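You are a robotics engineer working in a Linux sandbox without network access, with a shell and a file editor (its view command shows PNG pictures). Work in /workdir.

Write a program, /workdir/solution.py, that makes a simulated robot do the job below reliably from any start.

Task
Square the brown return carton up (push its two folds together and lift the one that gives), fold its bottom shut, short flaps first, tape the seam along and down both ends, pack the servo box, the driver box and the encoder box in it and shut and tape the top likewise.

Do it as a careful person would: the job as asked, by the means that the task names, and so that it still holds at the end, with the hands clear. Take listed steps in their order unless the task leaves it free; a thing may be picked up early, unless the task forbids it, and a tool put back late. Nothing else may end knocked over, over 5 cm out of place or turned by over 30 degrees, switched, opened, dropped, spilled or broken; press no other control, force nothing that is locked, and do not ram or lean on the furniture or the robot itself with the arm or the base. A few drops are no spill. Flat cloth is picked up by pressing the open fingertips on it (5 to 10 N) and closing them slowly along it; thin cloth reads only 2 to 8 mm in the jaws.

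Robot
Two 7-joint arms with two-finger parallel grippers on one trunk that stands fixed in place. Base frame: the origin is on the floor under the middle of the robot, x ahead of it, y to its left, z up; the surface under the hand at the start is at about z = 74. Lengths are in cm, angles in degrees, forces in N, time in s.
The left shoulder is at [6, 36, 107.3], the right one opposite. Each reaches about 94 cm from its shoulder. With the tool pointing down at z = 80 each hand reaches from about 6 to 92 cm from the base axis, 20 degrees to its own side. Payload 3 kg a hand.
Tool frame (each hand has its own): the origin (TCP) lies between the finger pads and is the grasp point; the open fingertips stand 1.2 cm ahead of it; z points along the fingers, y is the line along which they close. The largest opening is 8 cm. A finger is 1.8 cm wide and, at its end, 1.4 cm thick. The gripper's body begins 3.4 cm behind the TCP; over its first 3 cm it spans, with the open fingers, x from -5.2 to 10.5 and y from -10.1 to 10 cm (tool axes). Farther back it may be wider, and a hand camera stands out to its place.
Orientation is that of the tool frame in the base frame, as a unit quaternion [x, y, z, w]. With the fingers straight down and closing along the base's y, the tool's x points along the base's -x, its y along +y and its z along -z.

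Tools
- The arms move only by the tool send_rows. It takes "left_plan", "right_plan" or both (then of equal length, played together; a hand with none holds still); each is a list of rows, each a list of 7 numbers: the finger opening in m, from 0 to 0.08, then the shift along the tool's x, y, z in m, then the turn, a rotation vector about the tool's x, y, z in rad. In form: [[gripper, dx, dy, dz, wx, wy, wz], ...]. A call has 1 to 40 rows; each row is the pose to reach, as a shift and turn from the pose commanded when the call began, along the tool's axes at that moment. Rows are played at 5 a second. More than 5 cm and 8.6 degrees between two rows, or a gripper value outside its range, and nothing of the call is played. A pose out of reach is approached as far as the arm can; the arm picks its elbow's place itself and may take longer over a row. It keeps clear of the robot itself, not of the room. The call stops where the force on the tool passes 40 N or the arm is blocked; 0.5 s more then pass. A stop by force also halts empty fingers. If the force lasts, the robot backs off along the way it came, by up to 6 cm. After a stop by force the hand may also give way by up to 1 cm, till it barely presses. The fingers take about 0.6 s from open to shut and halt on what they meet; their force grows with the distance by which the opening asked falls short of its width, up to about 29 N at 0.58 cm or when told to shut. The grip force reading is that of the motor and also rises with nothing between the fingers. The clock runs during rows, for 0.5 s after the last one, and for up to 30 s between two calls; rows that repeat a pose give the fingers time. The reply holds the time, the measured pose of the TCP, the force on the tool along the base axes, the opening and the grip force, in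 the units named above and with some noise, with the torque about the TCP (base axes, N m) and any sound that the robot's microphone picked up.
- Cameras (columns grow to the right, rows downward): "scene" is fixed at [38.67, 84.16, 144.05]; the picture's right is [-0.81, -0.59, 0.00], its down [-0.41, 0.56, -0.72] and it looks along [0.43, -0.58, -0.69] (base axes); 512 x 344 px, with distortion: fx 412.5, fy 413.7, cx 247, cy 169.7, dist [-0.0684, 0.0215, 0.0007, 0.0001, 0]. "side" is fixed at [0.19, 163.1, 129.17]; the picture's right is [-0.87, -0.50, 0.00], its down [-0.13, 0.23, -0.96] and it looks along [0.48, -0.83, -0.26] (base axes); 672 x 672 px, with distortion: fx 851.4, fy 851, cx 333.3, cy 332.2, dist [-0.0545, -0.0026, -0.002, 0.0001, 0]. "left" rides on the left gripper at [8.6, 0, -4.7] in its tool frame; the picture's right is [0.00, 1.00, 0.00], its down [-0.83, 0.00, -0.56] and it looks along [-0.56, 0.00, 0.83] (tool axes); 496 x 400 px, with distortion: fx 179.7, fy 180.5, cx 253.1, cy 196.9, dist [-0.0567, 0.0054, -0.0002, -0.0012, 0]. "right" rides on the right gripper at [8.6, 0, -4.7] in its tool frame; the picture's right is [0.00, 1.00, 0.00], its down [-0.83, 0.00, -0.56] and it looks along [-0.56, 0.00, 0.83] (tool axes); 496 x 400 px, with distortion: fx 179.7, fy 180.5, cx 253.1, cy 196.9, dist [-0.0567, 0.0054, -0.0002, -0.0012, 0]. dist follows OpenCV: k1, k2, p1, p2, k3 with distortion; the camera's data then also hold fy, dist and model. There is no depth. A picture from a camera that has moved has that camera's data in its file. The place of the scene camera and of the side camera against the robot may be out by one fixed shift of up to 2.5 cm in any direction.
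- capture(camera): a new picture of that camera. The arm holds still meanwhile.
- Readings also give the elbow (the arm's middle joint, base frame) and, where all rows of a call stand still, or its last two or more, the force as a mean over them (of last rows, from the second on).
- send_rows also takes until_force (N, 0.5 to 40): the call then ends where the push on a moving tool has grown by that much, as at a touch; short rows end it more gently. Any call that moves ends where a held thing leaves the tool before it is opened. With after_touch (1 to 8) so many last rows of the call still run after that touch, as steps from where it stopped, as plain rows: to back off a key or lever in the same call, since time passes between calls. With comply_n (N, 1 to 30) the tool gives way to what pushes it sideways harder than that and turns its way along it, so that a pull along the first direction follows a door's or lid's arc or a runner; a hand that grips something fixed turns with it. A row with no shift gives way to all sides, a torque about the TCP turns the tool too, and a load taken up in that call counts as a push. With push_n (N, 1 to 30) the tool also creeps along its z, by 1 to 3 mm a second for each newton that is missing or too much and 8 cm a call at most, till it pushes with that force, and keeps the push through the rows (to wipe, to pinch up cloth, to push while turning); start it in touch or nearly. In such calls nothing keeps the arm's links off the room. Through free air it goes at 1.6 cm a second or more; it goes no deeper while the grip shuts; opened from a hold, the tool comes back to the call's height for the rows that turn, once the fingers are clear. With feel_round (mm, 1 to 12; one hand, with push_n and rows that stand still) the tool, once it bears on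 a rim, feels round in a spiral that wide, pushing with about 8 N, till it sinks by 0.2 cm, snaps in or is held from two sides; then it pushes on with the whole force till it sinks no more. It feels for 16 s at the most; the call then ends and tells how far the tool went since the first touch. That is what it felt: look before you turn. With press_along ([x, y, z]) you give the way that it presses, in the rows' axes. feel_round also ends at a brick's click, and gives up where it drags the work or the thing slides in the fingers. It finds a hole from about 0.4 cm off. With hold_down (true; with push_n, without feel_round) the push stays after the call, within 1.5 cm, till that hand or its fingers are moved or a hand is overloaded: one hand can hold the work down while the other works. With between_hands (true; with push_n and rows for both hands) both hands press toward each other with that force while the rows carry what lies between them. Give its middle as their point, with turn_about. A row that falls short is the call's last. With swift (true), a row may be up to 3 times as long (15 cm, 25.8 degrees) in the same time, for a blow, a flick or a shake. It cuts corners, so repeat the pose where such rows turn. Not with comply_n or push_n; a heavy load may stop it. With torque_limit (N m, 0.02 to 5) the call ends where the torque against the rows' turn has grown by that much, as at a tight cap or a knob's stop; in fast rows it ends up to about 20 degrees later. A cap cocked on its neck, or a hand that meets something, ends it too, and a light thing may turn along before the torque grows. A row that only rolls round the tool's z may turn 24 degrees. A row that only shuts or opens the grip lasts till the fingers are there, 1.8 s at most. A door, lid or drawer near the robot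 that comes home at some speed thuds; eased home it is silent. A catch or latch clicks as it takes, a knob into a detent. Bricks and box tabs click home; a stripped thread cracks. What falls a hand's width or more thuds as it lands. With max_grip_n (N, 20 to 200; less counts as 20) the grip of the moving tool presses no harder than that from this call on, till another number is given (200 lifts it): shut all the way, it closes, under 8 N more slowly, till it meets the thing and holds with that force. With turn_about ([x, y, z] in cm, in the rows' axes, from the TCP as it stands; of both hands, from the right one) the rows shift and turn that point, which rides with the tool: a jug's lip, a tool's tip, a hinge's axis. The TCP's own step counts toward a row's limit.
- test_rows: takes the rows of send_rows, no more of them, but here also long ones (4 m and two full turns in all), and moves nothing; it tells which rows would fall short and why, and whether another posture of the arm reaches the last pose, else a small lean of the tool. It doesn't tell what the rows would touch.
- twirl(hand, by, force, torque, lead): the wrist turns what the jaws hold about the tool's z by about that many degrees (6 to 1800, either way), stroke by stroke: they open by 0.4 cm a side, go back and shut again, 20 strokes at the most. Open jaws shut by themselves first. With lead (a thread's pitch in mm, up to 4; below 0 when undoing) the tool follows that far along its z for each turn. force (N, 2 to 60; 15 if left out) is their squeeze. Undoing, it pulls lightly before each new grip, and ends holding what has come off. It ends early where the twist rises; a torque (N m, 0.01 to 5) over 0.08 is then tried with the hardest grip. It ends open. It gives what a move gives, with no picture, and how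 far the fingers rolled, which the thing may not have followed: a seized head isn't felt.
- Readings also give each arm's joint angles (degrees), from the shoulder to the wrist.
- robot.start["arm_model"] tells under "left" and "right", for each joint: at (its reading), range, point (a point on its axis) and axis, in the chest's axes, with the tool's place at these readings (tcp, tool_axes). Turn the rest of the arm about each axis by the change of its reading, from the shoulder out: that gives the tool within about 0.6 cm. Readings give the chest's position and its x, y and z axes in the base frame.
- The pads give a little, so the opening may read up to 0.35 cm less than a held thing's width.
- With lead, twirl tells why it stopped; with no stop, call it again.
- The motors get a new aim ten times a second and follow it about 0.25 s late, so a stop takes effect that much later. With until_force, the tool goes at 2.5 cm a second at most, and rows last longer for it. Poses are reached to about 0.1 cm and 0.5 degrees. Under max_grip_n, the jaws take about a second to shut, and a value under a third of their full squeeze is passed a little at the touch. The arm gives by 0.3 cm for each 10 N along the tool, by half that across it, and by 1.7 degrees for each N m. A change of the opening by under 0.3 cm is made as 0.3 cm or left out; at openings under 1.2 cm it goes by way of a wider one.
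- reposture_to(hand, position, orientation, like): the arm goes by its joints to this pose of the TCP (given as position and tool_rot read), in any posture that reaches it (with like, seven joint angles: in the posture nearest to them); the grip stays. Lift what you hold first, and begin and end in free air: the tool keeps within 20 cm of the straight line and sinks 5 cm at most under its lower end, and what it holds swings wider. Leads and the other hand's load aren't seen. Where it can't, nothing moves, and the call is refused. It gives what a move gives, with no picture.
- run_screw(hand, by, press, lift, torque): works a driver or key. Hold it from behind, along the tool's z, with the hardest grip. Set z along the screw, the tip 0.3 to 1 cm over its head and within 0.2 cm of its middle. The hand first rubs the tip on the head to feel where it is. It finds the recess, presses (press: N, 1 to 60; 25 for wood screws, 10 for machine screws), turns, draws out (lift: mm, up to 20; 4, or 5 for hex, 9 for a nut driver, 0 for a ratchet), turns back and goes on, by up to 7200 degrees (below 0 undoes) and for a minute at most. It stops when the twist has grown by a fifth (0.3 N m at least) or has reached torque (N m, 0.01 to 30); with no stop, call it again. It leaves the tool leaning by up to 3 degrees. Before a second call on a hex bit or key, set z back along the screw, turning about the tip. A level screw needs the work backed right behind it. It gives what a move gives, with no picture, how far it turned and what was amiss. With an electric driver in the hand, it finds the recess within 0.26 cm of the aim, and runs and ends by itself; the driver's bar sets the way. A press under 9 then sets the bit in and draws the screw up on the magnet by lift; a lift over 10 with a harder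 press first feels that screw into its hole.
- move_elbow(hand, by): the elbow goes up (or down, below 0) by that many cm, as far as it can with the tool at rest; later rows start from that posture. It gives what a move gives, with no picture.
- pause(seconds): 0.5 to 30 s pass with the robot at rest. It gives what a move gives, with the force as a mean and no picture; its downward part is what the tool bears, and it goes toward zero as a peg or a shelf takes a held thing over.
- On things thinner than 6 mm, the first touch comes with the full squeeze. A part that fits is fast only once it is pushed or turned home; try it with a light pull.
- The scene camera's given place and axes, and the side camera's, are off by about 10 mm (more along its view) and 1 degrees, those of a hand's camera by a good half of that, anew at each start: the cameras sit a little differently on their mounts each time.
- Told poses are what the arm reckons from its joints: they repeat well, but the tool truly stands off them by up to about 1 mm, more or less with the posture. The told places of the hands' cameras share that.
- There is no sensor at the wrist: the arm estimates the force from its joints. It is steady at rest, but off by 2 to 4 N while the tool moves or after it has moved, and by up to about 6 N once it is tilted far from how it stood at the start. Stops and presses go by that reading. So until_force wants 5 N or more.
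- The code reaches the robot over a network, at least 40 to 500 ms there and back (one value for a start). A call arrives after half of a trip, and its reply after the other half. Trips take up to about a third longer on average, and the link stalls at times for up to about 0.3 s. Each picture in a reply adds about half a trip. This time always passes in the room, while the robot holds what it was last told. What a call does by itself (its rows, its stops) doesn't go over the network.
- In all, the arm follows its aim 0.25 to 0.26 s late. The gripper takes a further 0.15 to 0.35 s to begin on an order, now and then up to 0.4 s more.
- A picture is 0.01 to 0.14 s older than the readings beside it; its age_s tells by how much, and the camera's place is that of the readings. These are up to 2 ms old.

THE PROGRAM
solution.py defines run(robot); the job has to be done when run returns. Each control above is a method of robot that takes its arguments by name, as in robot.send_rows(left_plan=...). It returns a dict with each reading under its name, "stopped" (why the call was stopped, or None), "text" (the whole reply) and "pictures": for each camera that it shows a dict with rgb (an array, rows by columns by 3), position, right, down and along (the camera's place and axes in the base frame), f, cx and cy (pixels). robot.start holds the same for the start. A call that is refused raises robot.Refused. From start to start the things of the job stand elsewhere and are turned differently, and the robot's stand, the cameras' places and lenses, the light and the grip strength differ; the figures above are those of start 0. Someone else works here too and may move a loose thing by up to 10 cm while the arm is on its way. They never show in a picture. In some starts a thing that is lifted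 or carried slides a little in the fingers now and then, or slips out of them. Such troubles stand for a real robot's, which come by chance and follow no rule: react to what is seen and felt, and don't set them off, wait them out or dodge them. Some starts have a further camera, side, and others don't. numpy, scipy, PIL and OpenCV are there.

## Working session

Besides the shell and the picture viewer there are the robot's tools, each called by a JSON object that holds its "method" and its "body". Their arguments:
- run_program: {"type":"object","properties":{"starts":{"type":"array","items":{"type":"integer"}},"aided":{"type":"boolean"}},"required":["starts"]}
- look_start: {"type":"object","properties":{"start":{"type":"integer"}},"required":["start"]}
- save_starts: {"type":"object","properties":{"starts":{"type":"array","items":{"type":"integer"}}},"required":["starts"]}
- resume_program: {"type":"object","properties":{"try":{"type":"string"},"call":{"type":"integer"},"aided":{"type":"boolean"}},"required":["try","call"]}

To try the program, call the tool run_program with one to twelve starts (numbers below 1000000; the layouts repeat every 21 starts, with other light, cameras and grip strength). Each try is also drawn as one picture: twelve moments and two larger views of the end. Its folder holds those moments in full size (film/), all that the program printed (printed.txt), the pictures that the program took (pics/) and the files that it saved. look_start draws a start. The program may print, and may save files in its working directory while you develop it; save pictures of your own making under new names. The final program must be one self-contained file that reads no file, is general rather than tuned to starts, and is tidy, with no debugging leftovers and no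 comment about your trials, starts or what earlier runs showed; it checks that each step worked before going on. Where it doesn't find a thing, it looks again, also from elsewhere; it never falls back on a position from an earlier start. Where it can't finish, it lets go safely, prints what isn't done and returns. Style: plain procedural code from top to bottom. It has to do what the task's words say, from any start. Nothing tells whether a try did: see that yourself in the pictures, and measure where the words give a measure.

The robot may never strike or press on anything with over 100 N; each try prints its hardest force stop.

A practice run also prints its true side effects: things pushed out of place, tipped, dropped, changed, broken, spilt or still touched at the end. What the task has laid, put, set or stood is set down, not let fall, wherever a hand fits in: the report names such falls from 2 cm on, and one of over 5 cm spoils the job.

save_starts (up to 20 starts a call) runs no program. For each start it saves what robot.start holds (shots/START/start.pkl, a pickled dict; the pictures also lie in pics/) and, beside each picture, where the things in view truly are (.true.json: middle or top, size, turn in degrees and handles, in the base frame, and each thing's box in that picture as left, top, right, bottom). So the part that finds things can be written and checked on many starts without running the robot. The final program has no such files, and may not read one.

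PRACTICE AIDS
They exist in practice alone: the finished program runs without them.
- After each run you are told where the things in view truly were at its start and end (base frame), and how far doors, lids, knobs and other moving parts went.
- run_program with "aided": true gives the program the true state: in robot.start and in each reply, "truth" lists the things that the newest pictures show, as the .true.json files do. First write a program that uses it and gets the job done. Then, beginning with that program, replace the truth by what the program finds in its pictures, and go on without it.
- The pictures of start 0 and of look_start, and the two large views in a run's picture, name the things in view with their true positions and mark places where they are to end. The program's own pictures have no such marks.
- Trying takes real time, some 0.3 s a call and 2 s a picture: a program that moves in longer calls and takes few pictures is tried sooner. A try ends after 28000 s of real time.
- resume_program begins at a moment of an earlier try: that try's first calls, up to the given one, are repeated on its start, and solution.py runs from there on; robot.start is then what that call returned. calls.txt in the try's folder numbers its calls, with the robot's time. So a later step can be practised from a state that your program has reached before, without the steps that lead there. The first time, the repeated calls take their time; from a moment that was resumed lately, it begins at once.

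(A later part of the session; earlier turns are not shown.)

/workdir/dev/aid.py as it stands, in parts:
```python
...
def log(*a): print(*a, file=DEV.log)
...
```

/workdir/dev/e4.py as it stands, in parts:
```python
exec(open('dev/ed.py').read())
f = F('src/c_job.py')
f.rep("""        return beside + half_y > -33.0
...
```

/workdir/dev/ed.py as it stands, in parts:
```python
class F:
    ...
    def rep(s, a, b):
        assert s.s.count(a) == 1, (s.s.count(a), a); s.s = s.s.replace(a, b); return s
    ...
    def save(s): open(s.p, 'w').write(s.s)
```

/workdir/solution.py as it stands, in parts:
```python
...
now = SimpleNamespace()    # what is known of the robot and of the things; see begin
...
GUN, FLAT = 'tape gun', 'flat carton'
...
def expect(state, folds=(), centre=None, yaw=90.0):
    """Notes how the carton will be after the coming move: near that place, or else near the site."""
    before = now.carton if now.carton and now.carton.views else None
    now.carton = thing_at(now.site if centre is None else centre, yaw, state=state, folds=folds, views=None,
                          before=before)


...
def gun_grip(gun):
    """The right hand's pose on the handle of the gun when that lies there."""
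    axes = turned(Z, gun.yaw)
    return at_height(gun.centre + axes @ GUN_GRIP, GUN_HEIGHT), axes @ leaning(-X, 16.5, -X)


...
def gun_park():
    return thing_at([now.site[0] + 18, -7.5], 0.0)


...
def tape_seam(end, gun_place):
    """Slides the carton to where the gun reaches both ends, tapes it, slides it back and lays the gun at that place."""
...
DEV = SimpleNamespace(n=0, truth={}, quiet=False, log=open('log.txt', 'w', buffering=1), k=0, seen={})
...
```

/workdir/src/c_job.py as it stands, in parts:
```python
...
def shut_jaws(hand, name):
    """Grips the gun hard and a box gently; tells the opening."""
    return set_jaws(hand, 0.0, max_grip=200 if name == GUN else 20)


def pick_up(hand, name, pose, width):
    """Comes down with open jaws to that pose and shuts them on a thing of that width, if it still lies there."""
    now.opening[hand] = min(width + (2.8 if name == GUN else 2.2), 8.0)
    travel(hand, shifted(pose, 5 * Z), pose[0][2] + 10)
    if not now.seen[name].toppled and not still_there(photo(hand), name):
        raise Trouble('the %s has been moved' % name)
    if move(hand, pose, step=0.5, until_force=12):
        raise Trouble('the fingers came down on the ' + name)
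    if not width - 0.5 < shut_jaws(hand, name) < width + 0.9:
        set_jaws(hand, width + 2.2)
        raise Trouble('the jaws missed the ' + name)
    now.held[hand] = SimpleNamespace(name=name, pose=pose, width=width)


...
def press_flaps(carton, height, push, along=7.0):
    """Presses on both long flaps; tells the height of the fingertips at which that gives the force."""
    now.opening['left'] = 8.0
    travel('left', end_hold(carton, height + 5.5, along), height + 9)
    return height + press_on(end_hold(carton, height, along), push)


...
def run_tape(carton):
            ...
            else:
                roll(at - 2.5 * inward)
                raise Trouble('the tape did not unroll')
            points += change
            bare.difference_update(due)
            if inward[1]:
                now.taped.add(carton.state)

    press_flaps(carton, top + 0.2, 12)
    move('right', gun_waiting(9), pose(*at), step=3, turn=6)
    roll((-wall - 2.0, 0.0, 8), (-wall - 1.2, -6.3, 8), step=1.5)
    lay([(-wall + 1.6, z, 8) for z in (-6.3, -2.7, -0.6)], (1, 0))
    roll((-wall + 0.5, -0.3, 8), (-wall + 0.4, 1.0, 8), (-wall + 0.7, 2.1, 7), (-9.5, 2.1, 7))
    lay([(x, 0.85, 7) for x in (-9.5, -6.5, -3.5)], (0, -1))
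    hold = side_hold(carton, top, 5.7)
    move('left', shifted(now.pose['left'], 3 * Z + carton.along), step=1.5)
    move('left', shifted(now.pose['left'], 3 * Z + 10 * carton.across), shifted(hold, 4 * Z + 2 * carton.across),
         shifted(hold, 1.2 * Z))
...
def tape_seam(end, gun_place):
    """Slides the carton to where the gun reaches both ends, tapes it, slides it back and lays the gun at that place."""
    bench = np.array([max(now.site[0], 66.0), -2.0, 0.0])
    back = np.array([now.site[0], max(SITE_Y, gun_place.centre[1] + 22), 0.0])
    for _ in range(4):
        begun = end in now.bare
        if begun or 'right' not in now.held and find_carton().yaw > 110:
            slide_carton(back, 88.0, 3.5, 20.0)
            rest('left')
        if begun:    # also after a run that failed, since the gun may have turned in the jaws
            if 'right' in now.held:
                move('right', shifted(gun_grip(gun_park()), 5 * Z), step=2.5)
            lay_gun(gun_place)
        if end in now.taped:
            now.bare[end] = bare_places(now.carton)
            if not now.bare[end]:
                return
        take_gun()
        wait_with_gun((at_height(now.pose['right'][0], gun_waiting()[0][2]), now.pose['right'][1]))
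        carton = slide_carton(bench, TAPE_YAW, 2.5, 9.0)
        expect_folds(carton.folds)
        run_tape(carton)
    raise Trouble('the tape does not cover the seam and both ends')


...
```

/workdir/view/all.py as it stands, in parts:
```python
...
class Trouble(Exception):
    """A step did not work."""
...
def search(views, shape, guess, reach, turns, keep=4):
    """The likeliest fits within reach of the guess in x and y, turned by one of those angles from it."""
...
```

{"method": "resume_program", "body": {"try": "101_start227", "call": 147, "aided": true}}

```text
start 227: the program ran to its end; ended at 734 s after 149 calls; force stops 0; side effects: none; picture: runs/103_start227/film.png
truly, at the start (base frame, cm): brown return carton middle [70.8, 38.4, 74.2], turned -112.0 degrees; servo box middle [61.6, 70.7, 76.1], turned 102.0 degrees; brown return carton inside top [67.1, 39.9, 81.3], turned -112.0 degrees; driver box middle [83.3, 67.5, 75.5], turned 32.0 degrees; encoder box middle [63.0, -22.4, 75.7], turned -22.0 degrees; brown return carton right bottom flap middle [57.3, 25.5, 74.4], turned to -0.0 degrees (shut 90.0, open 0.0); brown return carton back bottom flap middle [58.1, 28.4, 75.1], turned to 0.0 degrees (shut 90.0, open 0.0); brown return carton back wall middle [65.6, 25.4, 75.1], turned to 178.0 degrees (shut 90.0, open 0.0); red tape gun middle [74.4, 5.4, 76.9], turned 3.0 degrees; brown return carton back top flap middle [73.2, 22.4, 75.1], turned to 0.0 degrees (shut 90.0, open 0.0)
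truly, at the end (base frame, cm): brown return carton middle [56.3, 18.0, 85.6], turned -88.0 degrees; servo box middle [61.6, 70.7, 76.1], turned 102.0 degrees; brown return carton inside top [63.5, 18.2, 89.6], turned -88.0 degrees; driver box middle [83.3, 67.5, 75.5], turned 32.0 degrees; encoder box middle [63.0, -22.4, 75.7], turned -22.0 degrees; brown return carton left bottom flap middle [63.4, 25.1, 89.4], turned to 96.4 degrees (shut 90.0, open 0.0); brown return carton left wall middle [63.2, 28.6, 85.6], turned to 91.5 degrees (shut 90.0, open 0.0); brown return carton front bottom flap middle [59.9, 18.1, 90.2], turned to 90.5 degrees (shut 90.0, open 0.0); brown return carton back bottom flap middle [67.1, 18.7, 90.2], turned to 90.6 degrees (shut 90.0, open 0.0); brown return carton left top flap middle [63.2, 28.6, 77.9], turned to 0.0 degrees (shut 90.0, open 0.0); brown return carton back wall middle [70.7, 18.8, 85.6], turned to 88.5 degrees (shut 90.0, open 0.0); brown return carton right bottom flap middle [63.6, 11.8, 89.5], turned to 94.4 degrees (shut 90.0, open 0.0); brown return carton right wall middle [63.8, 8.2, 85.6], turned to 91.5 degrees (shut 90.0, open 0.0); brown return carton front top flap middle [56.4, 18.0, 77.5], turned to 1.6 degrees (shut 90.0, open 0.0); brown return carton back top flap middle [70.7, 18.8, 77.5], turned to -1.0 degrees (shut 90.0, open 0.0); red tape gun middle [81.6, -7.6, 76.9], turned 0.0 degrees
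truly, parts that move: brown return carton right bottom flap turns from 90 (shut) to 0 (open) degrees: -0 at the start, -0 to 94.5 on the way, 94.4 at the end; brown return carton back bottom flap turns from 90 (shut) to 0 (open) degrees: 0 at the start, 0 to 90.6 on the way, 90.6 at the end; brown return carton back wall turns from 90 (shut) to 0 (open) degrees: 178 at the start, 87.4 to 178 on the way, 88.5 at the end; brown return carton back top flap turns from 90 (shut) to 0 (open) degrees: 0 at the start, -4 to 1.6 on the way, -1 at the end; brown return carton front bottom flap turns from 90 (shut) to 0 (open) degrees: 41.5 at the start, 41.5 to 90.5 on the way, 90.5 at the end; brown return carton left bottom flap turns from 90 (shut) to 0 (open) degrees: 95.7 at the start, 95.6 to 96.6 on the way, 96.4 at the end; brown return carton left wall turns from 90 (shut) to 0 (open) degrees: 87.2 at the start, 87.2 to 92.6 on the way, 91.5 at the end; brown return carton right wall turns from 90 (shut) to 0 (open) degrees: 87.2 at the start, 87.2 to 92.6 on the way, 91.5 at the end
While 8: 114 the tape did not unroll
DONE
```

```bash
cd /workdir && cut -c1-170 runs/103_start227/log.txt | grep -v carton_views | head -75; grep "tape \|TROUBLE" runs/103_start227/log.txt | cut -c1-150
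```

```text
TROUBLE 8 114 the tape did not unroll
115 shut_jaws:836 L58.7,-1.1,92.2 F-1,-1,13 q70,25,-35 R78.7,-3.2,106.3 F-4,-0,1 o0.00 q-28,56,67 | C65.2,-9.2,85.6_y-9_t90 bb=85 fb=83 lb=96 lw=90 rb=94  
   grip right 34.2
116 rest:249 L57.9,46.0,105.7 F-0,-1,2 q58,-6,-67 | C65.1,-9.1,85.6_y-8_t90 bb=50 fb=49 sw99.8,-7.3  
117 place_elbow:237 L58.0,46.0,106.0 F-0,-1,0 R78.7,-3.2,106.3 F-3,-1,-0 o0.00 q-28,56,67 |   
118 rest:249 R58.0,-25.1,106.2 F-0,0,1 q-52,-5,62 |   
119 place_elbow:237 L58.0,46.0,106.0 F-1,-1,-1 R58.0,-25.0,106.0 F-0,0,1 |   
120 rest:249 |   
   carton bottom [66.22 -1.93] 172 sh-1 s0.66 [88 87 49 48] err [0.11 0.06] -0.3 true [96, 94, 50, 49]
125 press_flaps:1494 L63.1,-1.6,97.1 F0,1,0 |   
126 press_on:1483 L63.1,-1.7,92.4 F0,-2,14 | C65.1,-9.2,85.6_y-8_t90 bb=81 fb=79  
127 slide_carton:1525 L63.5,20.9,92.1 F4,-4,12 q-59,57,74 | C56.5,18.3,85.6_y-88_t90 bb=84 fb=85 ft=10 lw=88  
128 lift_off:1499 L63.3,21.1,97.6 F-1,2,1 q-62,54,80 | C56.3,18.6,85.6_y-90_t90 bb=50 fb=50 ft=2  
   carton bottom [63.65 18.19] 89 sh4 s0.55 [88 88 47 39] err [ 0.17 -0.17] -0.7 true [96, 94, 50, 50]
132 rest:249 L58.0,46.0,106.1 F-1,-0,0 q-111,12,103 |   
133 place_elbow:237 L57.9,46.0,106.0 F-0,0,2 R51.9,4.9,110.3 F0,0,-1 q10,2,32 |   
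134 look_down:673 R77.4,-6.4,96.2 F-0,1,-1 q11,52,20 |   
136 look_down:673 R75.5,-4.7,96.2 F-1,0,-0 |   
138 rest_both:255 R58.0,-25.0,106.0 F0,1,1 | ft=2  
139 survey:640 L59.0,46.0,107.0 F-2,-1,2 R58.9,-12.3,107.1 F-2,0,0 |   
142 survey:640 L62.4,63.0,105.8 F0,-1,0 R63.0,1.7,105.3 F-1,2,-2 |   
145 survey:640 L74.8,62.8,103.1 F-0,0,0 R65.6,-11.8,102.2 F-1,3,-0 q5,31,22 |   
148 survey:640 L72.2,34.8,105.1 F-0,-2,1 R71.8,-16.7,102.6 F-2,0,-0 q-18,28,37 |   
151 survey:640 L60.1,31.3,105.9 F0,-0,0 R61.9,-22.4,104.4 F-2,2,0 q-27,0,38 |   
154 survey:640 L59.6,36.0,102.6 F0,-1,1 q33,-9,-32 R58.8,-1.8,103.0 F-1,-2,1 q-1,8,32 |   
157 rest_both:255 L57.9,46.0,105.9 F-0,-1,0 q22,-3,-32 R58.0,-25.0,106.1 F-1,2,-0 q-17,-2,29 |   
158 place_elbow:237 L58.0,46.0,106.0 F0,-1,1 R58.0,-24.9,106.1 F-1,1,0 q-17,-2,29 |   
159 place_elbow:237 L58.0,46.0,106.0 F0,-1,1 R58.1,-25.0,106.0 F-1,2,0 |   
160 look_down:673 R81.6,-19.7,96.6 F-1,0,1 |   
162 look_down:673 R80.4,-16.9,96.2 F-2,2,-0 |   
   found tape gun [ 83.76 -16.14] 18 s0.86 err [-0.04  0.16] -0.2
164 look_down:673 R81.6,-19.8,96.5 F-2,0,0 |   
166 look_down:673 R80.4,-17.0,96.2 F-2,2,0 |   
   found tape gun [ 83.77 -16.27] 20 s0.66 err [-0.03  0.03] 1.6
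168 pick_up:842 R80.4,-19.4,81.9 F-2,-0,2 o4.99 |   
170 pick_up:845 R80.3,-19.4,76.9 F-2,1,0 o4.99 |   
171 shut_jaws:836 R80.3,-19.5,76.9 F-0,1,1 o2.21 | sw16.4,0.1  
   grip right 45.2
172 take_gun:1070 R80.3,-19.5,79.4 F-0,1,-5 o2.21 | sw16.4,0.0  
173 put_down:860 R76.9,-9.3,78.0 F-0,-0,-5 o2.21 | sw16.0,-0.0  
174 put_down:861 R77.0,-9.3,76.9 F-1,0,-4 o2.21 | sw16.5,0.0  
175 release:854 R77.0,-9.3,76.9 F-2,1,-1 o4.42 | [red t_81.3,-7.6,76.9_y0_t0]  
176 put_down:863 R76.9,-9.3,84.8 F-0,0,-1 o4.42 |   
177 look_down:673 R79.4,-12.4,96.4 F-0,1,-0 |   
179 look_down:673 R77.8,-10.4,96.2 F-1,0,2 |   
   found tape gun [81.19 -7.42] -0 s0.80 err [-0.11  0.18] -0.3
181 rest:249 R57.9,-25.0,106.0 F-1,0,1 | ft=2  
182 look_down:673 R79.4,-11.3,96.4 F-0,1,-1 |   
184 look_down:673 R77.9,-8.6,96.3 F-1,1,0 |   
   found tape gun [81.2  -7.41] -0 s0.86 err [-0.1   0.19] -0.4
186 pick_up:842 R76.8,-9.3,81.8 F0,2,-0 o4.99 |   
188 pick_up:845 R76.9,-9.2,76.9 F-1,-0,1 o4.99 |   
189 shut_jaws:836 R76.9,-9.2,76.9 F-2,0,3 o2.21 | sw16.2,0.1  
   grip right 44.9
190 take_gun:1070 R76.8,-9.2,79.3 F-2,-1,-4 o2.21 | sw16.6,0.1  
191 wait_with_gun:1463 L58.0,46.0,106.0 F1,0,1 q-11,-2,0 R76.9,-9.2,83.5 F-1,-0,-6 o2.21 q28,48,-8 | sw15.8,0.1  
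192 place_elbow:237 L58.0,46.0,106.0 F1,0,1 q-11,-2,0 R76.9,-9.2,83.5 F-2,0,-5 o2.21 q5,50,20 | sw16.1,0.0  
193 wait_with_gun:1465 L58.0,46.0,106.0 F1,-0,1 q-11,-2,0 R82.9,-22.5,83.6 F-1,-0,-4 o2.21 q-12,56,29 | ft=2 sw16.4,0.1  
194 press_flaps:1494 L63.6,26.3,97.1 F0,1,0 |   
195 press_on:1483 L63.8,26.3,92.2 F-0,2,13 | C56.4,18.6,85.6_y-90_t90 bb=83 fb=83 sw15.8,0.1  
196 slide_carton:1525 L57.7,-0.6,92.0 F-2,5,12 q93,36,-54 | C64.8,-9.0,85.5_y-8_t89 bb=87 bt=-2 fb=86 ft=12 lw=93 sw17.0,0.1  
197 lift_off:1499 L57.7,-0.7,97.5 F1,-1,0 q101,32,-64 | C64.9,-8.7,85.6_y-6_t90 bb=50 fb=50 lw=91 sw16.4,0.1  
   carton bottom [65.5  -1.49] 173 sh-2 s0.71 [ 98 106  54  50] err [0.01 0.06] -0.9 true [96, 94, 50, 50]
202 press_flaps:1494 L58.0,-0.5,97.2 F0,-2,2 q74,18,-40 | sw17.0,0.1  
203 press_on:1483 L58.0,-0.6,92.3 F0,-0,14 q71,24,-36 | C64.9,-8.6,85.6_y-6_t90 bb=83 fb=82  
204 press_on:1487 L58.0,-0.6,92.1 F0,-0,14 q71,24,-36 | bb=86 fb=84  
205 run_tape:1578 R76.9,-2.2,113.8 F-2,-2,-4 o2.21 q-31,49,72 | bb=87 fb=85 sw16.9,0.2  
206 roll:1552 R78.9,-3.1,102.8 F-5,-1,-2 o2.21 q-28,60,66 | sw16.5,0.2  
207 roll:1552 R77.5,-3.0,102.8 F1,0,-2 o2.21 q-30,59,68 | C64.8,-8.6,85.7_y-7_t90 sw16.6,0.2  
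208 roll:1552 L57.8,-0.7,92.1 F-4,0,14 q71,24,-36 R76.4,-2.9,106.5 F4,-1,-3 o2.27 q-32,55,70 | C64.6,-8.7,85.7_y-7_t90 lw=92 sw17.3,0.2 rip 
209 roll:1552 R76.3,-2.8,108.6 F3,-1,-4 o2.27 q-32,52,70 | fb=86 sw17.4,0.3 rip 
210 roll:1552 R76.1,-2.8,111.2 F-3,0,-4 o2.21 q-32,49,69 | C64.7,-8.7,85.6_y-7_t90 sw17.1,0.3  
211 roll:1552 | sw17.0,0.3  
212 roll:1552 L57.9,-0.6,91.8 F0,-1,9 q71,25,-36 R73.1,-2.4,110.5 F-3,0,11 o2.21 q-36,50,74 | bb=91 fb=90 rip rip 
213 roll:1552 R70.2,-2.0,110.5 F-2,-1,14 o2.21 q-40,49,78 |  rip 
TROUBLE 8 114 the tape did not unroll
   found tape gun [ 83.76 -16.14] 18 s0.86 err [-0.04  0.16] -0.2
   found tape gun [ 83.77 -16.27] 20 s0.66 err [-0.03  0.03] 1.6
   found tape gun [81.19 -7.42] -0 s0.80 err [-0.11  0.18] -0.3
   found tape gun [81.2  -7.41] -0 s0.86 err [-0.1   0.19] -0.4
   found tape gun [81.46 -7.46] -0 s0.82 err [-0.14  0.14] -0.2
   tape 52 51 70 68 73 74 80 79 82 81 79 79 74 73
```

```bash
cd /workdir && cat > dev/x1.py <<'EOF'
def experiment():
    if not hasattr(DEV, 'once'):
        DEV.once = 1
        now.held['right'] = SimpleNamespace(name=GUN, pose=gun_grip(gun_park()), width=2.25)
        now.opening['right'] = 0.0
        expect('bottom', (92, 89, 44, 49), np.array([66.2, -2.0, 0]), 172)
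    tape_seam('bottom', gun_park())
EOF
dev/go 8 8 101_start227 5; cat dev/x1.py >> solution.py; echo "def steps(): return [('experiment', experiment)] * 20" >> solution.py
```

```text
resume at call 114
```

{"method": "resume_program", "body": {"try": "101_start227", "call": 130, "aided": true}}

```text
start 227: the program ran to its end; ended at 672 s after 130 calls; force stops 1, the hardest at 40 N; side effects: none; picture: runs/104_start227/film.png
truly, at the start (base frame, cm): brown return carton middle [70.8, 38.4, 74.2], turned -112.0 degrees; servo box middle [61.6, 70.7, 76.1], turned 102.0 degrees; brown return carton inside top [67.1, 39.9, 81.3], turned -112.0 degrees; driver box middle [83.3, 67.5, 75.5], turned 32.0 degrees; encoder box middle [63.0, -22.4, 75.7], turned -22.0 degrees; brown return carton right bottom flap middle [57.3, 25.5, 74.4], turned to -0.0 degrees (shut 90.0, open 0.0); brown return carton back bottom flap middle [58.1, 28.4, 75.1], turned to 0.0 degrees (shut 90.0, open 0.0); brown return carton back wall middle [65.6, 25.4, 75.1], turned to 178.0 degrees (shut 90.0, open 0.0); red tape gun middle [74.4, 5.4, 76.9], turned 3.0 degrees; brown return carton back top flap middle [73.2, 22.4, 75.1], turned to 0.0 degrees (shut 90.0, open 0.0)
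truly, at the end (base frame, cm): brown return carton middle [56.4, 18.1, 85.6], turned -89.0 degrees; servo box middle [61.6, 70.7, 76.1], turned 102.0 degrees; brown return carton inside top [63.6, 18.3, 89.6], turned -89.0 degrees; driver box middle [83.3, 67.5, 75.5], turned 32.0 degrees; encoder box middle [63.0, -22.4, 75.7], turned -22.0 degrees; brown return carton left bottom flap middle [63.5, 25.0, 89.5], turned to 95.6 degrees (shut 90.0, open 0.0); brown return carton left wall middle [63.3, 28.6, 85.6], turned to 91.0 degrees (shut 90.0, open 0.0); brown return carton front bottom flap middle [60.0, 18.2, 90.2], turned to 90.6 degrees (shut 90.0, open 0.0); brown return carton back bottom flap middle [67.2, 18.6, 90.2], turned to 90.6 degrees (shut 90.0, open 0.0); brown return carton left top flap middle [63.3, 28.6, 77.9], turned to 0.0 degrees (shut 90.0, open 0.0); brown return carton back wall middle [70.8, 18.7, 85.6], turned to 89.0 degrees (shut 90.0, open 0.0); brown return carton right bottom flap middle [63.7, 11.8, 89.5], turned to 94.9 degrees (shut 90.0, open 0.0); brown return carton right wall middle [63.9, 8.2, 85.6], turned to 91.0 degrees (shut 90.0, open 0.0); brown return carton front top flap middle [56.7, 18.1, 77.5], turned to 4.8 degrees (shut 90.0, open 0.0); brown return carton back top flap middle [70.9, 18.7, 77.5], turned to -1.4 degrees (shut 90.0, open 0.0); red tape gun middle [81.6, -7.6, 76.9], turned 0.0 degrees
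truly, parts that move: brown return carton right bottom flap turns from 90 (shut) to 0 (open) degrees: -0 at the start, -0 to 95.1 on the way, 94.9 at the end; brown return carton back bottom flap turns from 90 (shut) to 0 (open) degrees: 0 at the start, 0 to 90.6 on the way, 90.6 at the end; brown return carton back wall turns from 90 (shut) to 0 (open) degrees: 178 at the start, 87.4 to 178 on the way, 89 at the end; brown return carton back top flap turns from 90 (shut) to 0 (open) degrees: 0 at the start, -4 to 1.6 on the way, -1.4 at the end; brown return carton front bottom flap turns from 90 (shut) to 0 (open) degrees: 41.5 at the start, 41.5 to 90.6 on the way, 90.6 at the end; brown return carton left bottom flap turns from 90 (shut) to 0 (open) degrees: 95.7 at the start, 95.6 to 95.7 on the way, 95.6 at the end; brown return carton left wall turns from 90 (shut) to 0 (open) degrees: 87.2 at the start, 87.2 to 92.6 on the way, 91 at the end; brown return carton left top flap turns from 90 (shut) to 0 (open) degrees: 0 at the start, 0 to 0 on the way, 0 at the end
While 8: 133 the tape did not unroll
DONE
```

```bash
cd /workdir && cut -c1-150 runs/104_start227/log.txt | grep -v "carton_views\|survey" | head -70; grep "tape \|TROUBLE" runs/104_start227/log.txt | cut -c1-150
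```

```text
115 wait_with_gun:1463 L57.9,-0.7,97.6 F-1,0,1 q101,32,-64 R83.0,-22.4,83.5 F-0,1,-2 o2.14 q-12,56,29 | C65.2,-9.1,85.6_y-7_t90 bb=46 fb=49 lb=96 lw=8
116 wait_with_gun:1465 L57.9,-0.7,97.6 F-1,0,1 q101,32,-64 R83.0,-22.5,83.5 F0,-0,-2 o2.14 q-12,56,29 | sw29.6,0.3  
   carton bottom [66.19 -2.01] 172 sh-1 s0.69 [88 89 43 49] err [ 0.04 -0.02] -0.6 true [96, 94, 46, 49]
121 press_flaps:1494 L58.6,-1.0,97.2 F-1,1,-0 q74,19,-40 | sw29.6,0.3  
122 press_on:1483 L58.6,-1.1,92.3 F0,-0,13 q71,25,-36 | bb=83 fb=81  
123 run_tape:1578 R77.5,-3.1,113.8 F-4,0,-4 o2.14 q-32,49,71 | bb=84 fb=82 sw31.4,0.3  
124 roll:1552 R79.4,-3.9,102.9 F-2,-2,-2 o2.14 q-28,60,65 | sw30.1,0.3  
125 roll:1552 R77.9,-3.7,102.8 F-3,-1,-2 o2.14 q-30,59,67 | sw30.3,0.3  
126 roll:1552 R76.7,-3.6,106.4 F-1,-0,-3 o2.14 q-32,55,69 | C65.2,-9.0,85.7_y-7_t90  
127 roll:1552 R77.5,-3.7,102.8 F-3,-2,-2 o2.14 q-30,59,67 | C65.2,-9.0,85.6_y-7_t90 sw26.1,0.3  
128 roll:1552 R76.4,-3.5,106.5 F1,-0,-4 o2.18 q-33,55,70 | C65.2,-8.9,85.6_y-7_t90 sw25.9,0.3  
129 roll:1552 R77.6,-2.4,102.8 F-3,1,-2 o2.14 q-28,59,67 | C65.2,-8.9,85.6_y-6_t90 sw24.8,0.3  
130 roll:1552 R76.5,-2.4,106.5 F3,-1,-5 o2.18 q-30,55,69 | sw25.2,0.3  
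131 roll:1552 R77.3,-4.8,102.8 F-3,0,-2 o2.14 q-32,58,68 | fb=83 sw24.3,0.3  
132 roll:1552 R76.3,-4.8,106.4 F0,-2,-3 o2.18 q-34,54,70 | sw23.8,0.3  
133 roll:1552 R78.6,-5.0,106.4 F-3,-1,-2 o2.14 q-31,55,67 | sw23.4,0.3  
TROUBLE 8 133 the tape did not unroll
134 shut_jaws:836 |   
   grip right 45.1
135 rest:249 L58.1,46.1,105.7 F-1,-1,1 q59,-5,-68 | bb=49 fb=49 sw23.4,0.4  
136 place_elbow:237 L58.0,46.0,106.0 F-1,-1,1 R78.6,-5.0,106.4 F-4,-1,-3 o2.14 q-31,55,67 |   
137 wait_with_gun:1463 L58.0,46.0,106.0 F-1,-2,0 q-4,-2,-7 R82.6,-21.2,104.7 F-2,-0,-6 o2.14 q-20,42,42 | sw34.9,0.5  
138 wait_with_gun:1463 L58.0,46.0,106.0 F-1,-2,1 q-4,-2,-7 R83.0,-22.5,103.5 F-1,0,-5 o2.14 q-20,44,42 | sw35.0,0.6  
139 wait_with_gun:1465 L58.0,46.0,106.0 F-2,-2,1 q-4,-2,-7 R83.1,-22.6,83.5 F-3,0,-2 o2.18 q-16,58,33 | sw30.9,0.5  
   carton bottom [66.19 -1.76] 173 sh-0 s0.69 [93 90 46 49] err [0.07 0.02] -0.7 true [96, 94, 49, 49]
144 press_flaps:1494 L63.0,-1.6,97.2 F-0,-0,-0 | sw30.1,0.4  
145 press_on:1483 L63.0,-1.6,92.3 F0,-1,15 | C65.2,-8.8,85.6_y-6_t90 bb=82 fb=80  
146 slide_carton:1525 L63.6,20.9,92.1 F2,-2,12 q-58,57,74 | C56.7,18.5,85.5_y-90_t90 bb=86 fb=84 ft=11 lw=88 sw30.0,0.4  
147 lift_off:1499 L63.4,21.1,97.6 F-2,1,0 q-62,54,80 | C56.4,18.7,85.6_y-91_t90 bb=50 fb=50 ft=2 sw29.4,0.4  
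   carton bottom [63.5  18.37] 87 sh-1 s0.63 [101 100  48  48] err [-0.07  0.01] -2.2 true [96, 94, 50, 50]
152 rest:249 L58.0,46.1,106.0 F-1,-0,-0 q-33,-2,22 | sw30.1,0.4  
153 place_elbow:237 L58.0,45.9,106.0 F-0,0,-0 R83.1,-22.6,83.4 F-1,0,-3 o2.14 q-15,58,33 | sw29.5,0.4  
154 tape_seam:1635 R77.1,-9.3,82.0 F-1,3,-1 o2.14 q2,53,23 | sw26.8,0.3  
155 put_down:860 R77.2,-9.4,79.6 F-6,-6,26 o2.14 q4,56,21 | sw16.9,0.1  
156 put_down:861 R77.3,-9.4,79.5 F-4,0,2 o2.18 q4,56,21 | sw17.3,0.0  stopped in row 3 (right hand): the force on the tool passed its limit at 40 N (t
157 release:854 R77.4,-9.3,79.4 F-2,0,-1 o4.48 q4,56,21 |   
158 put_down:863 R77.3,-9.4,87.4 F0,2,-0 o4.48 q2,47,24 |   
159 look_down:673 R79.4,-12.3,96.3 F-1,1,0 q-2,55,37 |   
161 look_down:673 R77.7,-10.5,96.2 F-1,-0,0 q0,52,33 |   
   found tape gun [81.63 -7.46] -1 s0.78 err [-0.07  0.14] 0.3
163 rest:249 R58.0,-25.0,106.0 F-1,1,1 q-27,-3,39 | ft=2  
164 place_elbow:237 L58.0,46.0,106.0 F0,0,2 R58.0,-24.9,106.0 F-0,1,0 q-9,-2,21 |   
165 look_down:673 R79.9,-11.5,96.5 F-1,1,-1 q5,53,24 |   
167 look_down:673 R77.6,-8.9,96.5 F-0,1,-0 |   
   found tape gun [81.65 -7.44] -1 s0.80 err [-0.05  0.16] 0.2
169 pick_up:842 R77.3,-9.2,81.8 F-2,-1,-0 o5.06 |   
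171 pick_up:845 R77.3,-9.1,76.9 F-1,2,-0 o5.06 |   
172 shut_jaws:836 R77.2,-9.2,76.9 F-2,2,2 o2.21 | sw16.2,0.1  
   grip right 44.9
173 take_gun:1070 R77.3,-9.2,79.4 F-0,0,-4 o2.21 | sw15.7,0.2  
174 wait_with_gun:1463 L58.0,46.0,106.0 F1,0,1 q-13,-2,2 R77.3,-9.3,83.4 F-1,-2,-4 o2.21 q15,49,8 | sw16.3,0.2  
175 wait_with_gun:1465 L58.0,46.0,106.0 F1,0,1 q-13,-2,2 R83.0,-22.4,83.5 F-1,-1,-4 o2.21 q-5,54,19 | ft=2  
176 press_flaps:1494 L64.0,26.5,97.1 F-0,0,0 |   
177 press_on:1483 L64.2,26.5,92.2 F0,1,14 | C56.5,18.8,85.6_y-91_t90 bb=82 fb=84 sw16.4,0.2  
178 slide_carton:1525 L58.2,-0.6,92.0 F-0,4,14 q93,36,-54 | C65.5,-9.0,85.5_y-8_t89 bb=86 bt=-3 fb=85 ft=12 lw=93  
179 lift_off:1499 L58.1,-0.6,97.6 F-0,-1,-1 q100,32,-64 | C65.5,-8.6,85.6_y-6_t90 bb=50 fb=50 lw=91 sw16.3,0.2  
   carton bottom [65.99 -1.35] 174 sh-1 s0.72 [108 117  49  49] err [-0.12  0.09] 0.3 true [96, 94, 50, 50]
184 press_flaps:1494 L58.3,-0.7,97.1 F0,-1,1 q73,18,-38 |   
185 press_on:1483 L58.4,-0.8,92.3 F1,-0,14 q70,24,-36 | C65.5,-8.5,85.6_y-6_t90 bb=83 fb=81  
186 run_tape:1578 R77.3,-2.0,113.8 F-2,0,-1 o2.21 q-24,41,60 | bb=85 fb=82 sw16.7,0.3  
187 roll:1552 R79.2,-2.9,102.8 F-5,-0,0 o2.21 q-20,52,54 | sw16.3,0.3  
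188 roll:1552 R77.8,-2.8,102.9 F2,-1,-2 o2.21 q-23,51,57 | C65.5,-8.5,85.7_y-6_t90 sw16.7,0.2  
189 roll:1552 L58.2,-0.8,92.2 F-3,0,14 q70,24,-36 R76.7,-2.8,106.4 F4,-2,-3 o2.27 q-25,46,59 | C65.4,-8.6,85.7_y-6_t90 fb=83 sw16.9,0.3 rip 
190 roll:1552 R76.8,-2.7,108.5 F3,-2,-3 o2.27 q-25,45,60 | C65.3,-8.6,85.7_y-6_t90 sw17.3,0.3 rip 
191 roll:1552 L58.3,-0.8,92.0 F-1,-0,11 q70,25,-36 R76.4,-2.6,111.2 F-2,-2,0 o2.21 q-25,41,58 | C65.4,-8.5,85.6_y-6_t90 bb=87 fb=86 sw17.3,0.4  
192 roll:1552 | sw16.7,0.4  
193 roll:1552 L58.3,-0.7,91.8 F0,-1,7 q70,25,-36 R73.5,-2.3,110.6 F-0,-1,14 o2.21 q-29,39,62 | bb=91 fb=91 rb=95 sw16.9,0.3 rip rip 
194 roll:1552 R70.5,-2.0,110.6 F-1,-2,14 o2.21 q-33,36,65 | C65.4,-8.4,85.6_y-6_t90 sw16.9,0.4 rip 
195 run_tape:1584 L57.3,-0.6,94.6 F1,0,-0 q74,20,-39 | C65.4,-8.5,85.6_y-6_t90  
196 run_tape:1585 L68.1,4.9,92.5 F-0,1,-0 | sw16.8,0.3  
TROUBLE 8 133 the tape did not unroll
   found tape gun [81.63 -7.46] -1 s0.78 err [-0.07  0.14] 0.3
   found tape gun [81.65 -7.44] -1 s0.80 err [-0.05  0.16] 0.2
   found tape gun [81.45 -7.46] -0 s0.80 err [-0.15  0.14] -0.3
   tape 52 59 73 69 72 75 79 79 80 79 81 80 76 73
```

```bash
cd /workdir && cat > dev/op.py <<'EOF'
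import glob,re,collections
C=collections.Counter(); ex=collections.defaultdict(list)
for d in sorted(glob.glob('/workdir/runs/[01][0-9][0-9]_*')):
    k=int(d.split('/')[-1][:3])
    if k<83 or k>101: continue
    try: L=open(d+'/log.txt').read().splitlines()
    except: continue
    o0=None; last=None; sw=None
    for i,l in enumerate(L):
        m=re.search(r' R[\d.,-]+ F[\d,-]+ o([\d.]+)',l)
        s=re.search(r'sw(-?[\d.]+)',l)
        if s: sw=float(s[1])
        if not m: continue
        o=float(m[1])
        if 'shut_jaws' in l and 1.9<o<2.6: o0=o
        if ' run_tape:' in l and o0 and 1.9<o<2.6 and 'R' in l and last is not None and ('wait_with' in lastl or 'press' in lastl or 'slide' in lastl or 'carton_v' in lastl or 'lift_off' in lastl):
            key=round(last-o0,2); C[key]+=1; ex[key].append((d.split('/')[-1],l.split()[0],o0,sw))
        last=o; lastl=l
for k in sorted(C): print(k,C[k],ex[k][:6])
EOF
python3 dev/op.py
```

```text
-0.07 2 [('101_start227', '137', 2.21, 31.7), ('101_start227', '162', 2.21, 35.1)]
-0.03 1 [('101_start227', '188', 2.21, 36.5)]
0.0 69 [('094_start172', '160', 2.21, 16.8), ('095_start180', '167', 2.2, 17.0), ('095_start180', '394', 2.2, 17.4), ('095_start181', '153', 2.2, 16.4), ('095_start181', '375', 2.2, 16.3), ('095_start182', '169', 2.2, 17.9)]
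```

```bash
cd /workdir && cat > /tmp/e.py <<'EOF'
exec(open('/workdir/dev/ed.py').read())
f=F('src/c_job.py')
f.rep("""    if not width - 0.5 < shut_jaws(hand, name) < width + 0.9:
""","""    opening = shut_jaws(hand, name)
    if not width - 0.5 < opening < width + 0.9:
""")
f.rep("SimpleNamespace(name=name, pose=pose, width=width)","SimpleNamespace(name=name, pose=pose, width=width, opening=opening)")
f.rep("""    press_flaps(carton, top + 0.2, 12)
""","""    if now.readings['right_opening'] < now.held['right'].opening - 0.05:
        raise Trouble('the tape gun has slid toward the fingertips')
    press_flaps(carton, top + 0.2, 12)
""")
f.rep("# also after a run that failed, since the gun may have turned in the jaws","# also after a run that failed, since the gun may have slid in the jaws")
f.save()
EOF
python3 /tmp/e.py && dev/go 0 99 - 5
```

```text
(no output)
```

{"method": "run_program", "body": {"starts": [231,232,233,234,235,236,237,238,239,240,241,242], "aided": true}}

```text
start 231: the program ran to its end; ended at 1175 s after 464 calls; force stops 0; side effects: none; picture: runs/105_start231/film.png
truly, at the start (base frame, cm): brown return carton middle [72.8, 29.1, 74.2], turned -94.0 degrees; servo box middle [73.5, 58.7, 76.1], turned 101.0 degrees; brown return carton inside top [68.8, 29.3, 81.3], turned -94.0 degrees; driver box middle [85.3, 44.9, 75.5], turned 25.0 degrees; encoder box middle [79.0, -17.7, 75.7], turned -143.0 degrees; brown return carton right bottom flap middle [63.8, 12.7, 74.4], turned to -0.0 degrees (shut 90.0, open 0.0); brown return carton left bottom flap middle [65.3, 32.6, 74.8], turned to 0.0 degrees (shut 90.0, open 0.0); brown return carton back bottom flap middle [63.7, 15.7, 75.1], turned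 to 0.0 degrees (shut 90.0, open 0.0); brown return carton front bottom flap middle [64.7, 29.6, 74.2], turned to 0.0 degrees (shut 90.0, open 0.0); brown return carton left wall middle [73.0, 32.1, 74.8], turned to 2.0 degrees (shut 90.0, open 0.0); brown return carton back wall middle [71.8, 15.1, 75.1], turned to 178.0 degrees (shut 90.0, open 0.0)
truly, at the end (base frame, cm): brown return carton middle [75.5, 20.7, 78.7], turned -90.0 degrees; servo box middle [68.7, 27.2, 76.8], turned 0.0 degrees; brown return carton inside top [68.3, 20.7, 74.8], turned -90.0 degrees; driver box middle [69.0, 14.6, 76.2], turned -1.0 degrees; encoder box middle [68.5, 20.2, 76.1], turned 0.0 degrees; brown return carton left top flap middle [68.4, 27.3, 82.9], turned to 90.0 degrees (shut 90.0, open 0.0); brown return carton left wall middle [68.4, 30.8, 78.7], turned to 89.4 degrees (shut 90.0, open 0.0); brown return carton back top flap middle [64.7, 20.6, 83.3], turned to 90.3 degrees (shut 90.0, open 0.0); brown return carton front top flap middle [72.0, 20.7, 83.3], turned to 90.3 degrees (shut 90.0, open 0.0); brown return carton back wall middle [61.2, 20.6, 78.7], turned to 90.6 degrees (shut 90.0, open 0.0); brown return carton left bottom flap middle [68.4, 27.3, 74.5], turned to 89.7 degrees (shut 90.0, open 0.0); brown return carton right top flap middle [68.3, 14.0, 82.9], turned to 90.0 degrees (shut 90.0, open 0.0); brown return carton back bottom flap middle [64.7, 20.6, 74.2], turned to 90.0 degrees (shut 90.0, open 0.0); brown return carton front bottom flap middle [72.0, 20.7, 74.2], turned to 90.0 degrees (shut 90.0, open 0.0)
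truly, parts that move: brown return carton right bottom flap turns from 90 (shut) to 0 (open) degrees: -0 at the start, -0 to 156 on the way, 89.7 at the end; brown return carton left bottom flap turns from 90 (shut) to 0 (open) degrees: 0 at the start, 0 to 157.7 on the way, 89.7 at the end; brown return carton back bottom flap turns from 90 (shut) to 0 (open) degrees: 0 at the start, 0 to 90.6 on the way, 90 at the end; brown return carton front bottom flap turns from 90 (shut) to 0 (open) degrees: 0 at the start, 0 to 90.7 on the way, 90 at the end; brown return carton left wall turns from 90 (shut) to 0 (open) degrees: 2 at the start, 2 to 131.5 on the way, 89.4 at the end; brown return carton back wall turns from 90 (shut) to 0 (open) degrees: 178 at the start, 48.5 to 178 on the way, 90.6 at the end; brown return carton left top flap turns from 90 (shut) to 0 (open) degrees: 0 at the start, -136.6 to 122.8 on the way, 90 at the end; brown return carton front top flap turns from 90 (shut) to 0 (open) degrees: 0 at the start, -94.8 to 90.3 on the way, 90.3 at the end
While 16: 372 stopped in row 1 (right hand): the held thing left the tool; the comma
DONE

start 232: the program ran to its end; ended at 1179 s after 452 calls; force stops 0; side effects: none; picture: runs/105_start232/film.png
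truly, at the start (base frame, cm): brown return carton middle [70.4, 29.5, 74.2], turned -63.0 degrees; servo box middle [86.6, 49.8, 76.1], turned -163.0 degrees; brown return carton inside top [66.8, 27.7, 81.3], turned -63.0 degrees; driver box middle [71.5, 61.8, 75.5], turned -99.0 degrees; encoder box middle [79.6, -26.6, 75.7], turned -167.0 degrees; red tape gun middle [78.5, -5.7, 76.9], turned -2.0 degrees; brown return carton back bottom flap middle [69.5, 13.3, 75.1], turned to 0.0 degrees (shut 90.0, open 0.0); brown return carton back wall middle [76.7, 17.0, 75.1], turned to 178.0 degrees (shut 90.0, open 0.0); brown return carton back top flap middle [84.0, 20.7, 75.1], turned to 0.0 degrees (shut 90.0, open 0.0); brown return carton front bottom flap middle [63.1, 25.8, 74.2], turned to 0.0 degrees (shut 90.0, open 0.0); brown return carton left bottom flap middle [62.1, 28.6, 74.8], turned to 0.0 degrees (shut 90.0, open 0.0); brown return carton left wall middle [69.0, 32.2, 74.8], turned to 2.0 degrees (shut 90.0, open 0.0); brown return carton front top flap middle [77.6, 33.2, 74.2], turned to 0.0 degrees (shut 90.0, open 0.0); brown return carton left top flap middle [75.9, 35.7, 74.8], turned to 0.0 degrees (shut 90.0, open 0.0)
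truly, at the end (base frame, cm): brown return carton middle [75.6, 17.8, 78.7], turned -91.0 degrees; servo box middle [68.9, 24.3, 76.8], turned 179.0 degrees; brown return carton inside top [68.4, 18.0, 74.8], turned -91.0 degrees; driver box middle [68.7, 11.7, 76.2], turned 178.0 degrees; encoder box middle [69.1, 17.1, 76.2], turned -1.0 degrees; brown return carton left top flap middle [68.6, 24.4, 82.9], turned to 89.8 degrees (shut 90.0, open 0.0); brown return carton left wall middle [68.6, 28.0, 78.7], turned to 88.6 degrees (shut 90.0, open 0.0); brown return carton back top flap middle [64.8, 17.7, 83.3], turned to 90.1 degrees (shut 90.0, open 0.0); brown return carton front top flap middle [72.0, 17.9, 83.3], turned to 90.1 degrees (shut 90.0, open 0.0); brown return carton back wall middle [61.2, 17.8, 78.7], turned to 91.4 degrees (shut 90.0, open 0.0); brown return carton left bottom flap middle [68.6, 24.4, 74.5], turned to 89.7 degrees (shut 90.0, open 0.0); red tape gun middle [78.6, -5.5, 76.9], turned -3.0 degrees; brown return carton right top flap middle [68.2, 11.2, 82.9], turned to 89.8 degrees (shut 90.0, open 0.0); brown return carton back bottom flap middle [64.8, 17.7, 74.2], turned to 90.0 degrees (shut 90.0, open 0.0); brown return carton right wall middle [68.2, 7.6, 78.7], turned to 88.6 degrees (shut 90.0, open 0.0); brown return carton front bottom flap middle [72.0, 17.9, 74.2], turned to 90.0 degrees (shut 90.0, open 0.0)
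truly, parts that move: brown return carton back bottom flap turns from 90 (shut) to 0 (open) degrees: 0 at the start, 0 to 90.6 on the way, 90 at the end; brown return carton back wall turns from 90 (shut) to 0 (open) degrees: 178 at the start, 49.6 to 178 on the way, 91.4 at the end; brown return carton back top flap turns from 90 (shut) to 0 (open) degrees: 0 at the start, -106.1 to 90.1 on the way, 90.1 at the end; brown return carton front bottom flap turns from 90 (shut) to 0 (open) degrees: 0 at the start, 0 to 90.5 on the way, 90 at the end; brown return carton left bottom flap turns from 90 (shut) to 0 (open) degrees: 0 at the start, 0 to 156.4 on the way, 89.7 at the end; brown return carton left wall turns from 90 (shut) to 0 (open) degrees: 2 at the start, 2 to 130.4 on the way, 88.6 at the end; brown return carton front top flap turns from 90 (shut) to 0 (open) degrees: 0 at the start, -95.3 to 90.1 on the way, 90.1 at the end; brown return carton left top flap turns from 90 (shut) to 0 (open) degrees: 0 at the start, -137.9 to 122.8 on the way, 89.8 at the end
While 12: 276 the servo box has been moved
DONE

start 233: the program ran to its end; ended at 1110 s after 441 calls; force stops 0; side effects: none; picture: runs/105_start233/film.png
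truly, at the start (base frame, cm): brown return carton middle [74.2, 39.1, 74.2], turned -84.0 degrees; servo box middle [74.1, 72.5, 76.1], turned 40.0 degrees; brown return carton inside top [70.3, 38.7, 81.3], turned -84.0 degrees; driver box middle [78.6, 60.9, 75.5], turned -18.0 degrees; encoder box middle [62.2, -16.1, 75.7], turned 139.0 degrees; brown return carton left bottom flap middle [66.2, 41.3, 74.8], turned to 0.0 degrees (shut 90.0, open 0.0); red tape gun middle [75.2, 2.4, 76.9], turned 2.0 degrees; brown return carton front bottom flap middle [66.1, 38.2, 74.2], turned to 0.0 degrees (shut 90.0, open 0.0); brown return carton right bottom flap middle [68.3, 21.4, 74.4], turned to -0.0 degrees (shut 90.0, open 0.0); brown return carton back bottom flap middle [67.6, 24.3, 75.1], turned to 0.0 degrees (shut 90.0, open 0.0); brown return carton left wall middle [73.9, 42.1, 74.8], turned to 2.0 degrees (shut 90.0, open 0.0); brown return carton right wall middle [76.0, 22.2, 74.4], turned to 2.0 degrees (shut 90.0, open 0.0); brown return carton back wall middle [75.7, 25.2, 75.1], turned to 178.0 degrees (shut 90.0, open 0.0)
truly, at the end (base frame, cm): brown return carton middle [70.8, 24.1, 78.7], turned -91.0 degrees; servo box middle [64.0, 30.9, 76.8], turned -1.0 degrees; brown return carton inside top [63.6, 24.2, 74.8], turned -91.0 degrees; driver box middle [64.0, 18.5, 76.2], turned 179.0 degrees; encoder box middle [63.7, 23.9, 76.0], turned -1.0 degrees; brown return carton left top flap middle [63.6, 31.0, 82.9], turned to 89.9 degrees (shut 90.0, open 0.0); brown return carton left wall middle [63.8, 34.6, 78.7], turned to 91.3 degrees (shut 90.0, open 0.0); brown return carton back top flap middle [60.0, 24.6, 83.3], turned to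 90.3 degrees (shut 90.0, open 0.0); brown return carton front top flap middle [67.2, 24.1, 83.3], turned to 90.2 degrees (shut 90.0, open 0.0); brown return carton back wall middle [56.4, 24.7, 78.7], turned to 88.7 degrees (shut 90.0, open 0.0); brown return carton left bottom flap middle [63.6, 31.0, 74.5], turned to 89.7 degrees (shut 90.0, open 0.0); brown return carton right top flap middle [63.6, 17.8, 82.9], turned to 89.9 degrees (shut 90.0, open 0.0); brown return carton back bottom flap middle [60.0, 24.6, 74.2], turned to 90.0 degrees (shut 90.0, open 0.0); brown return carton front bottom flap middle [67.2, 24.1, 74.2], turned to 90.0 degrees (shut 90.0, open 0.0); brown return carton right wall middle [63.4, 14.2, 78.7], turned to 91.3 degrees (shut 90.0, open 0.0); brown return carton right bottom flap middle [63.6, 17.8, 74.5], turned to 89.7 degrees (shut 90.0, open 0.0)
truly, parts that move: brown return carton left bottom flap turns from 90 (shut) to 0 (open) degrees: 0 at the start, 0 to 161.7 on the way, 89.7 at the end; brown return carton front bottom flap turns from 90 (shut) to 0 (open) degrees: 0 at the start, 0 to 90.5 on the way, 90 at the end; brown return carton right bottom flap turns from 90 (shut) to 0 (open) degrees: -0 at the start, -0 to 153.8 on the way, 89.7 at the end; brown return carton back bottom flap turns from 90 (shut) to 0 (open) degrees: 0 at the start, 0 to 90.4 on the way, 90 at the end; brown return carton left wall turns from 90 (shut) to 0 (open) degrees: 2 at the start, 2 to 131.8 on the way, 91.3 at the end; brown return carton right wall turns from 90 (shut) to 0 (open) degrees: 2 at the start, 2 to 131.8 on the way, 91.3 at the end; brown return carton back wall turns from 90 (shut) to 0 (open) degrees: 178 at the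 start, 48.2 to 178 on the way, 88.7 at the end; brown return carton left top flap turns from 90 (shut) to 0 (open) degrees: 0 at the start, -137.5 to 122.9 on the way, 89.9 at the end
DONE

start 234: the program ran to its end; ended at 1188 s after 489 calls; force stops 0; side effects: none; picture: runs/105_start234/film.png
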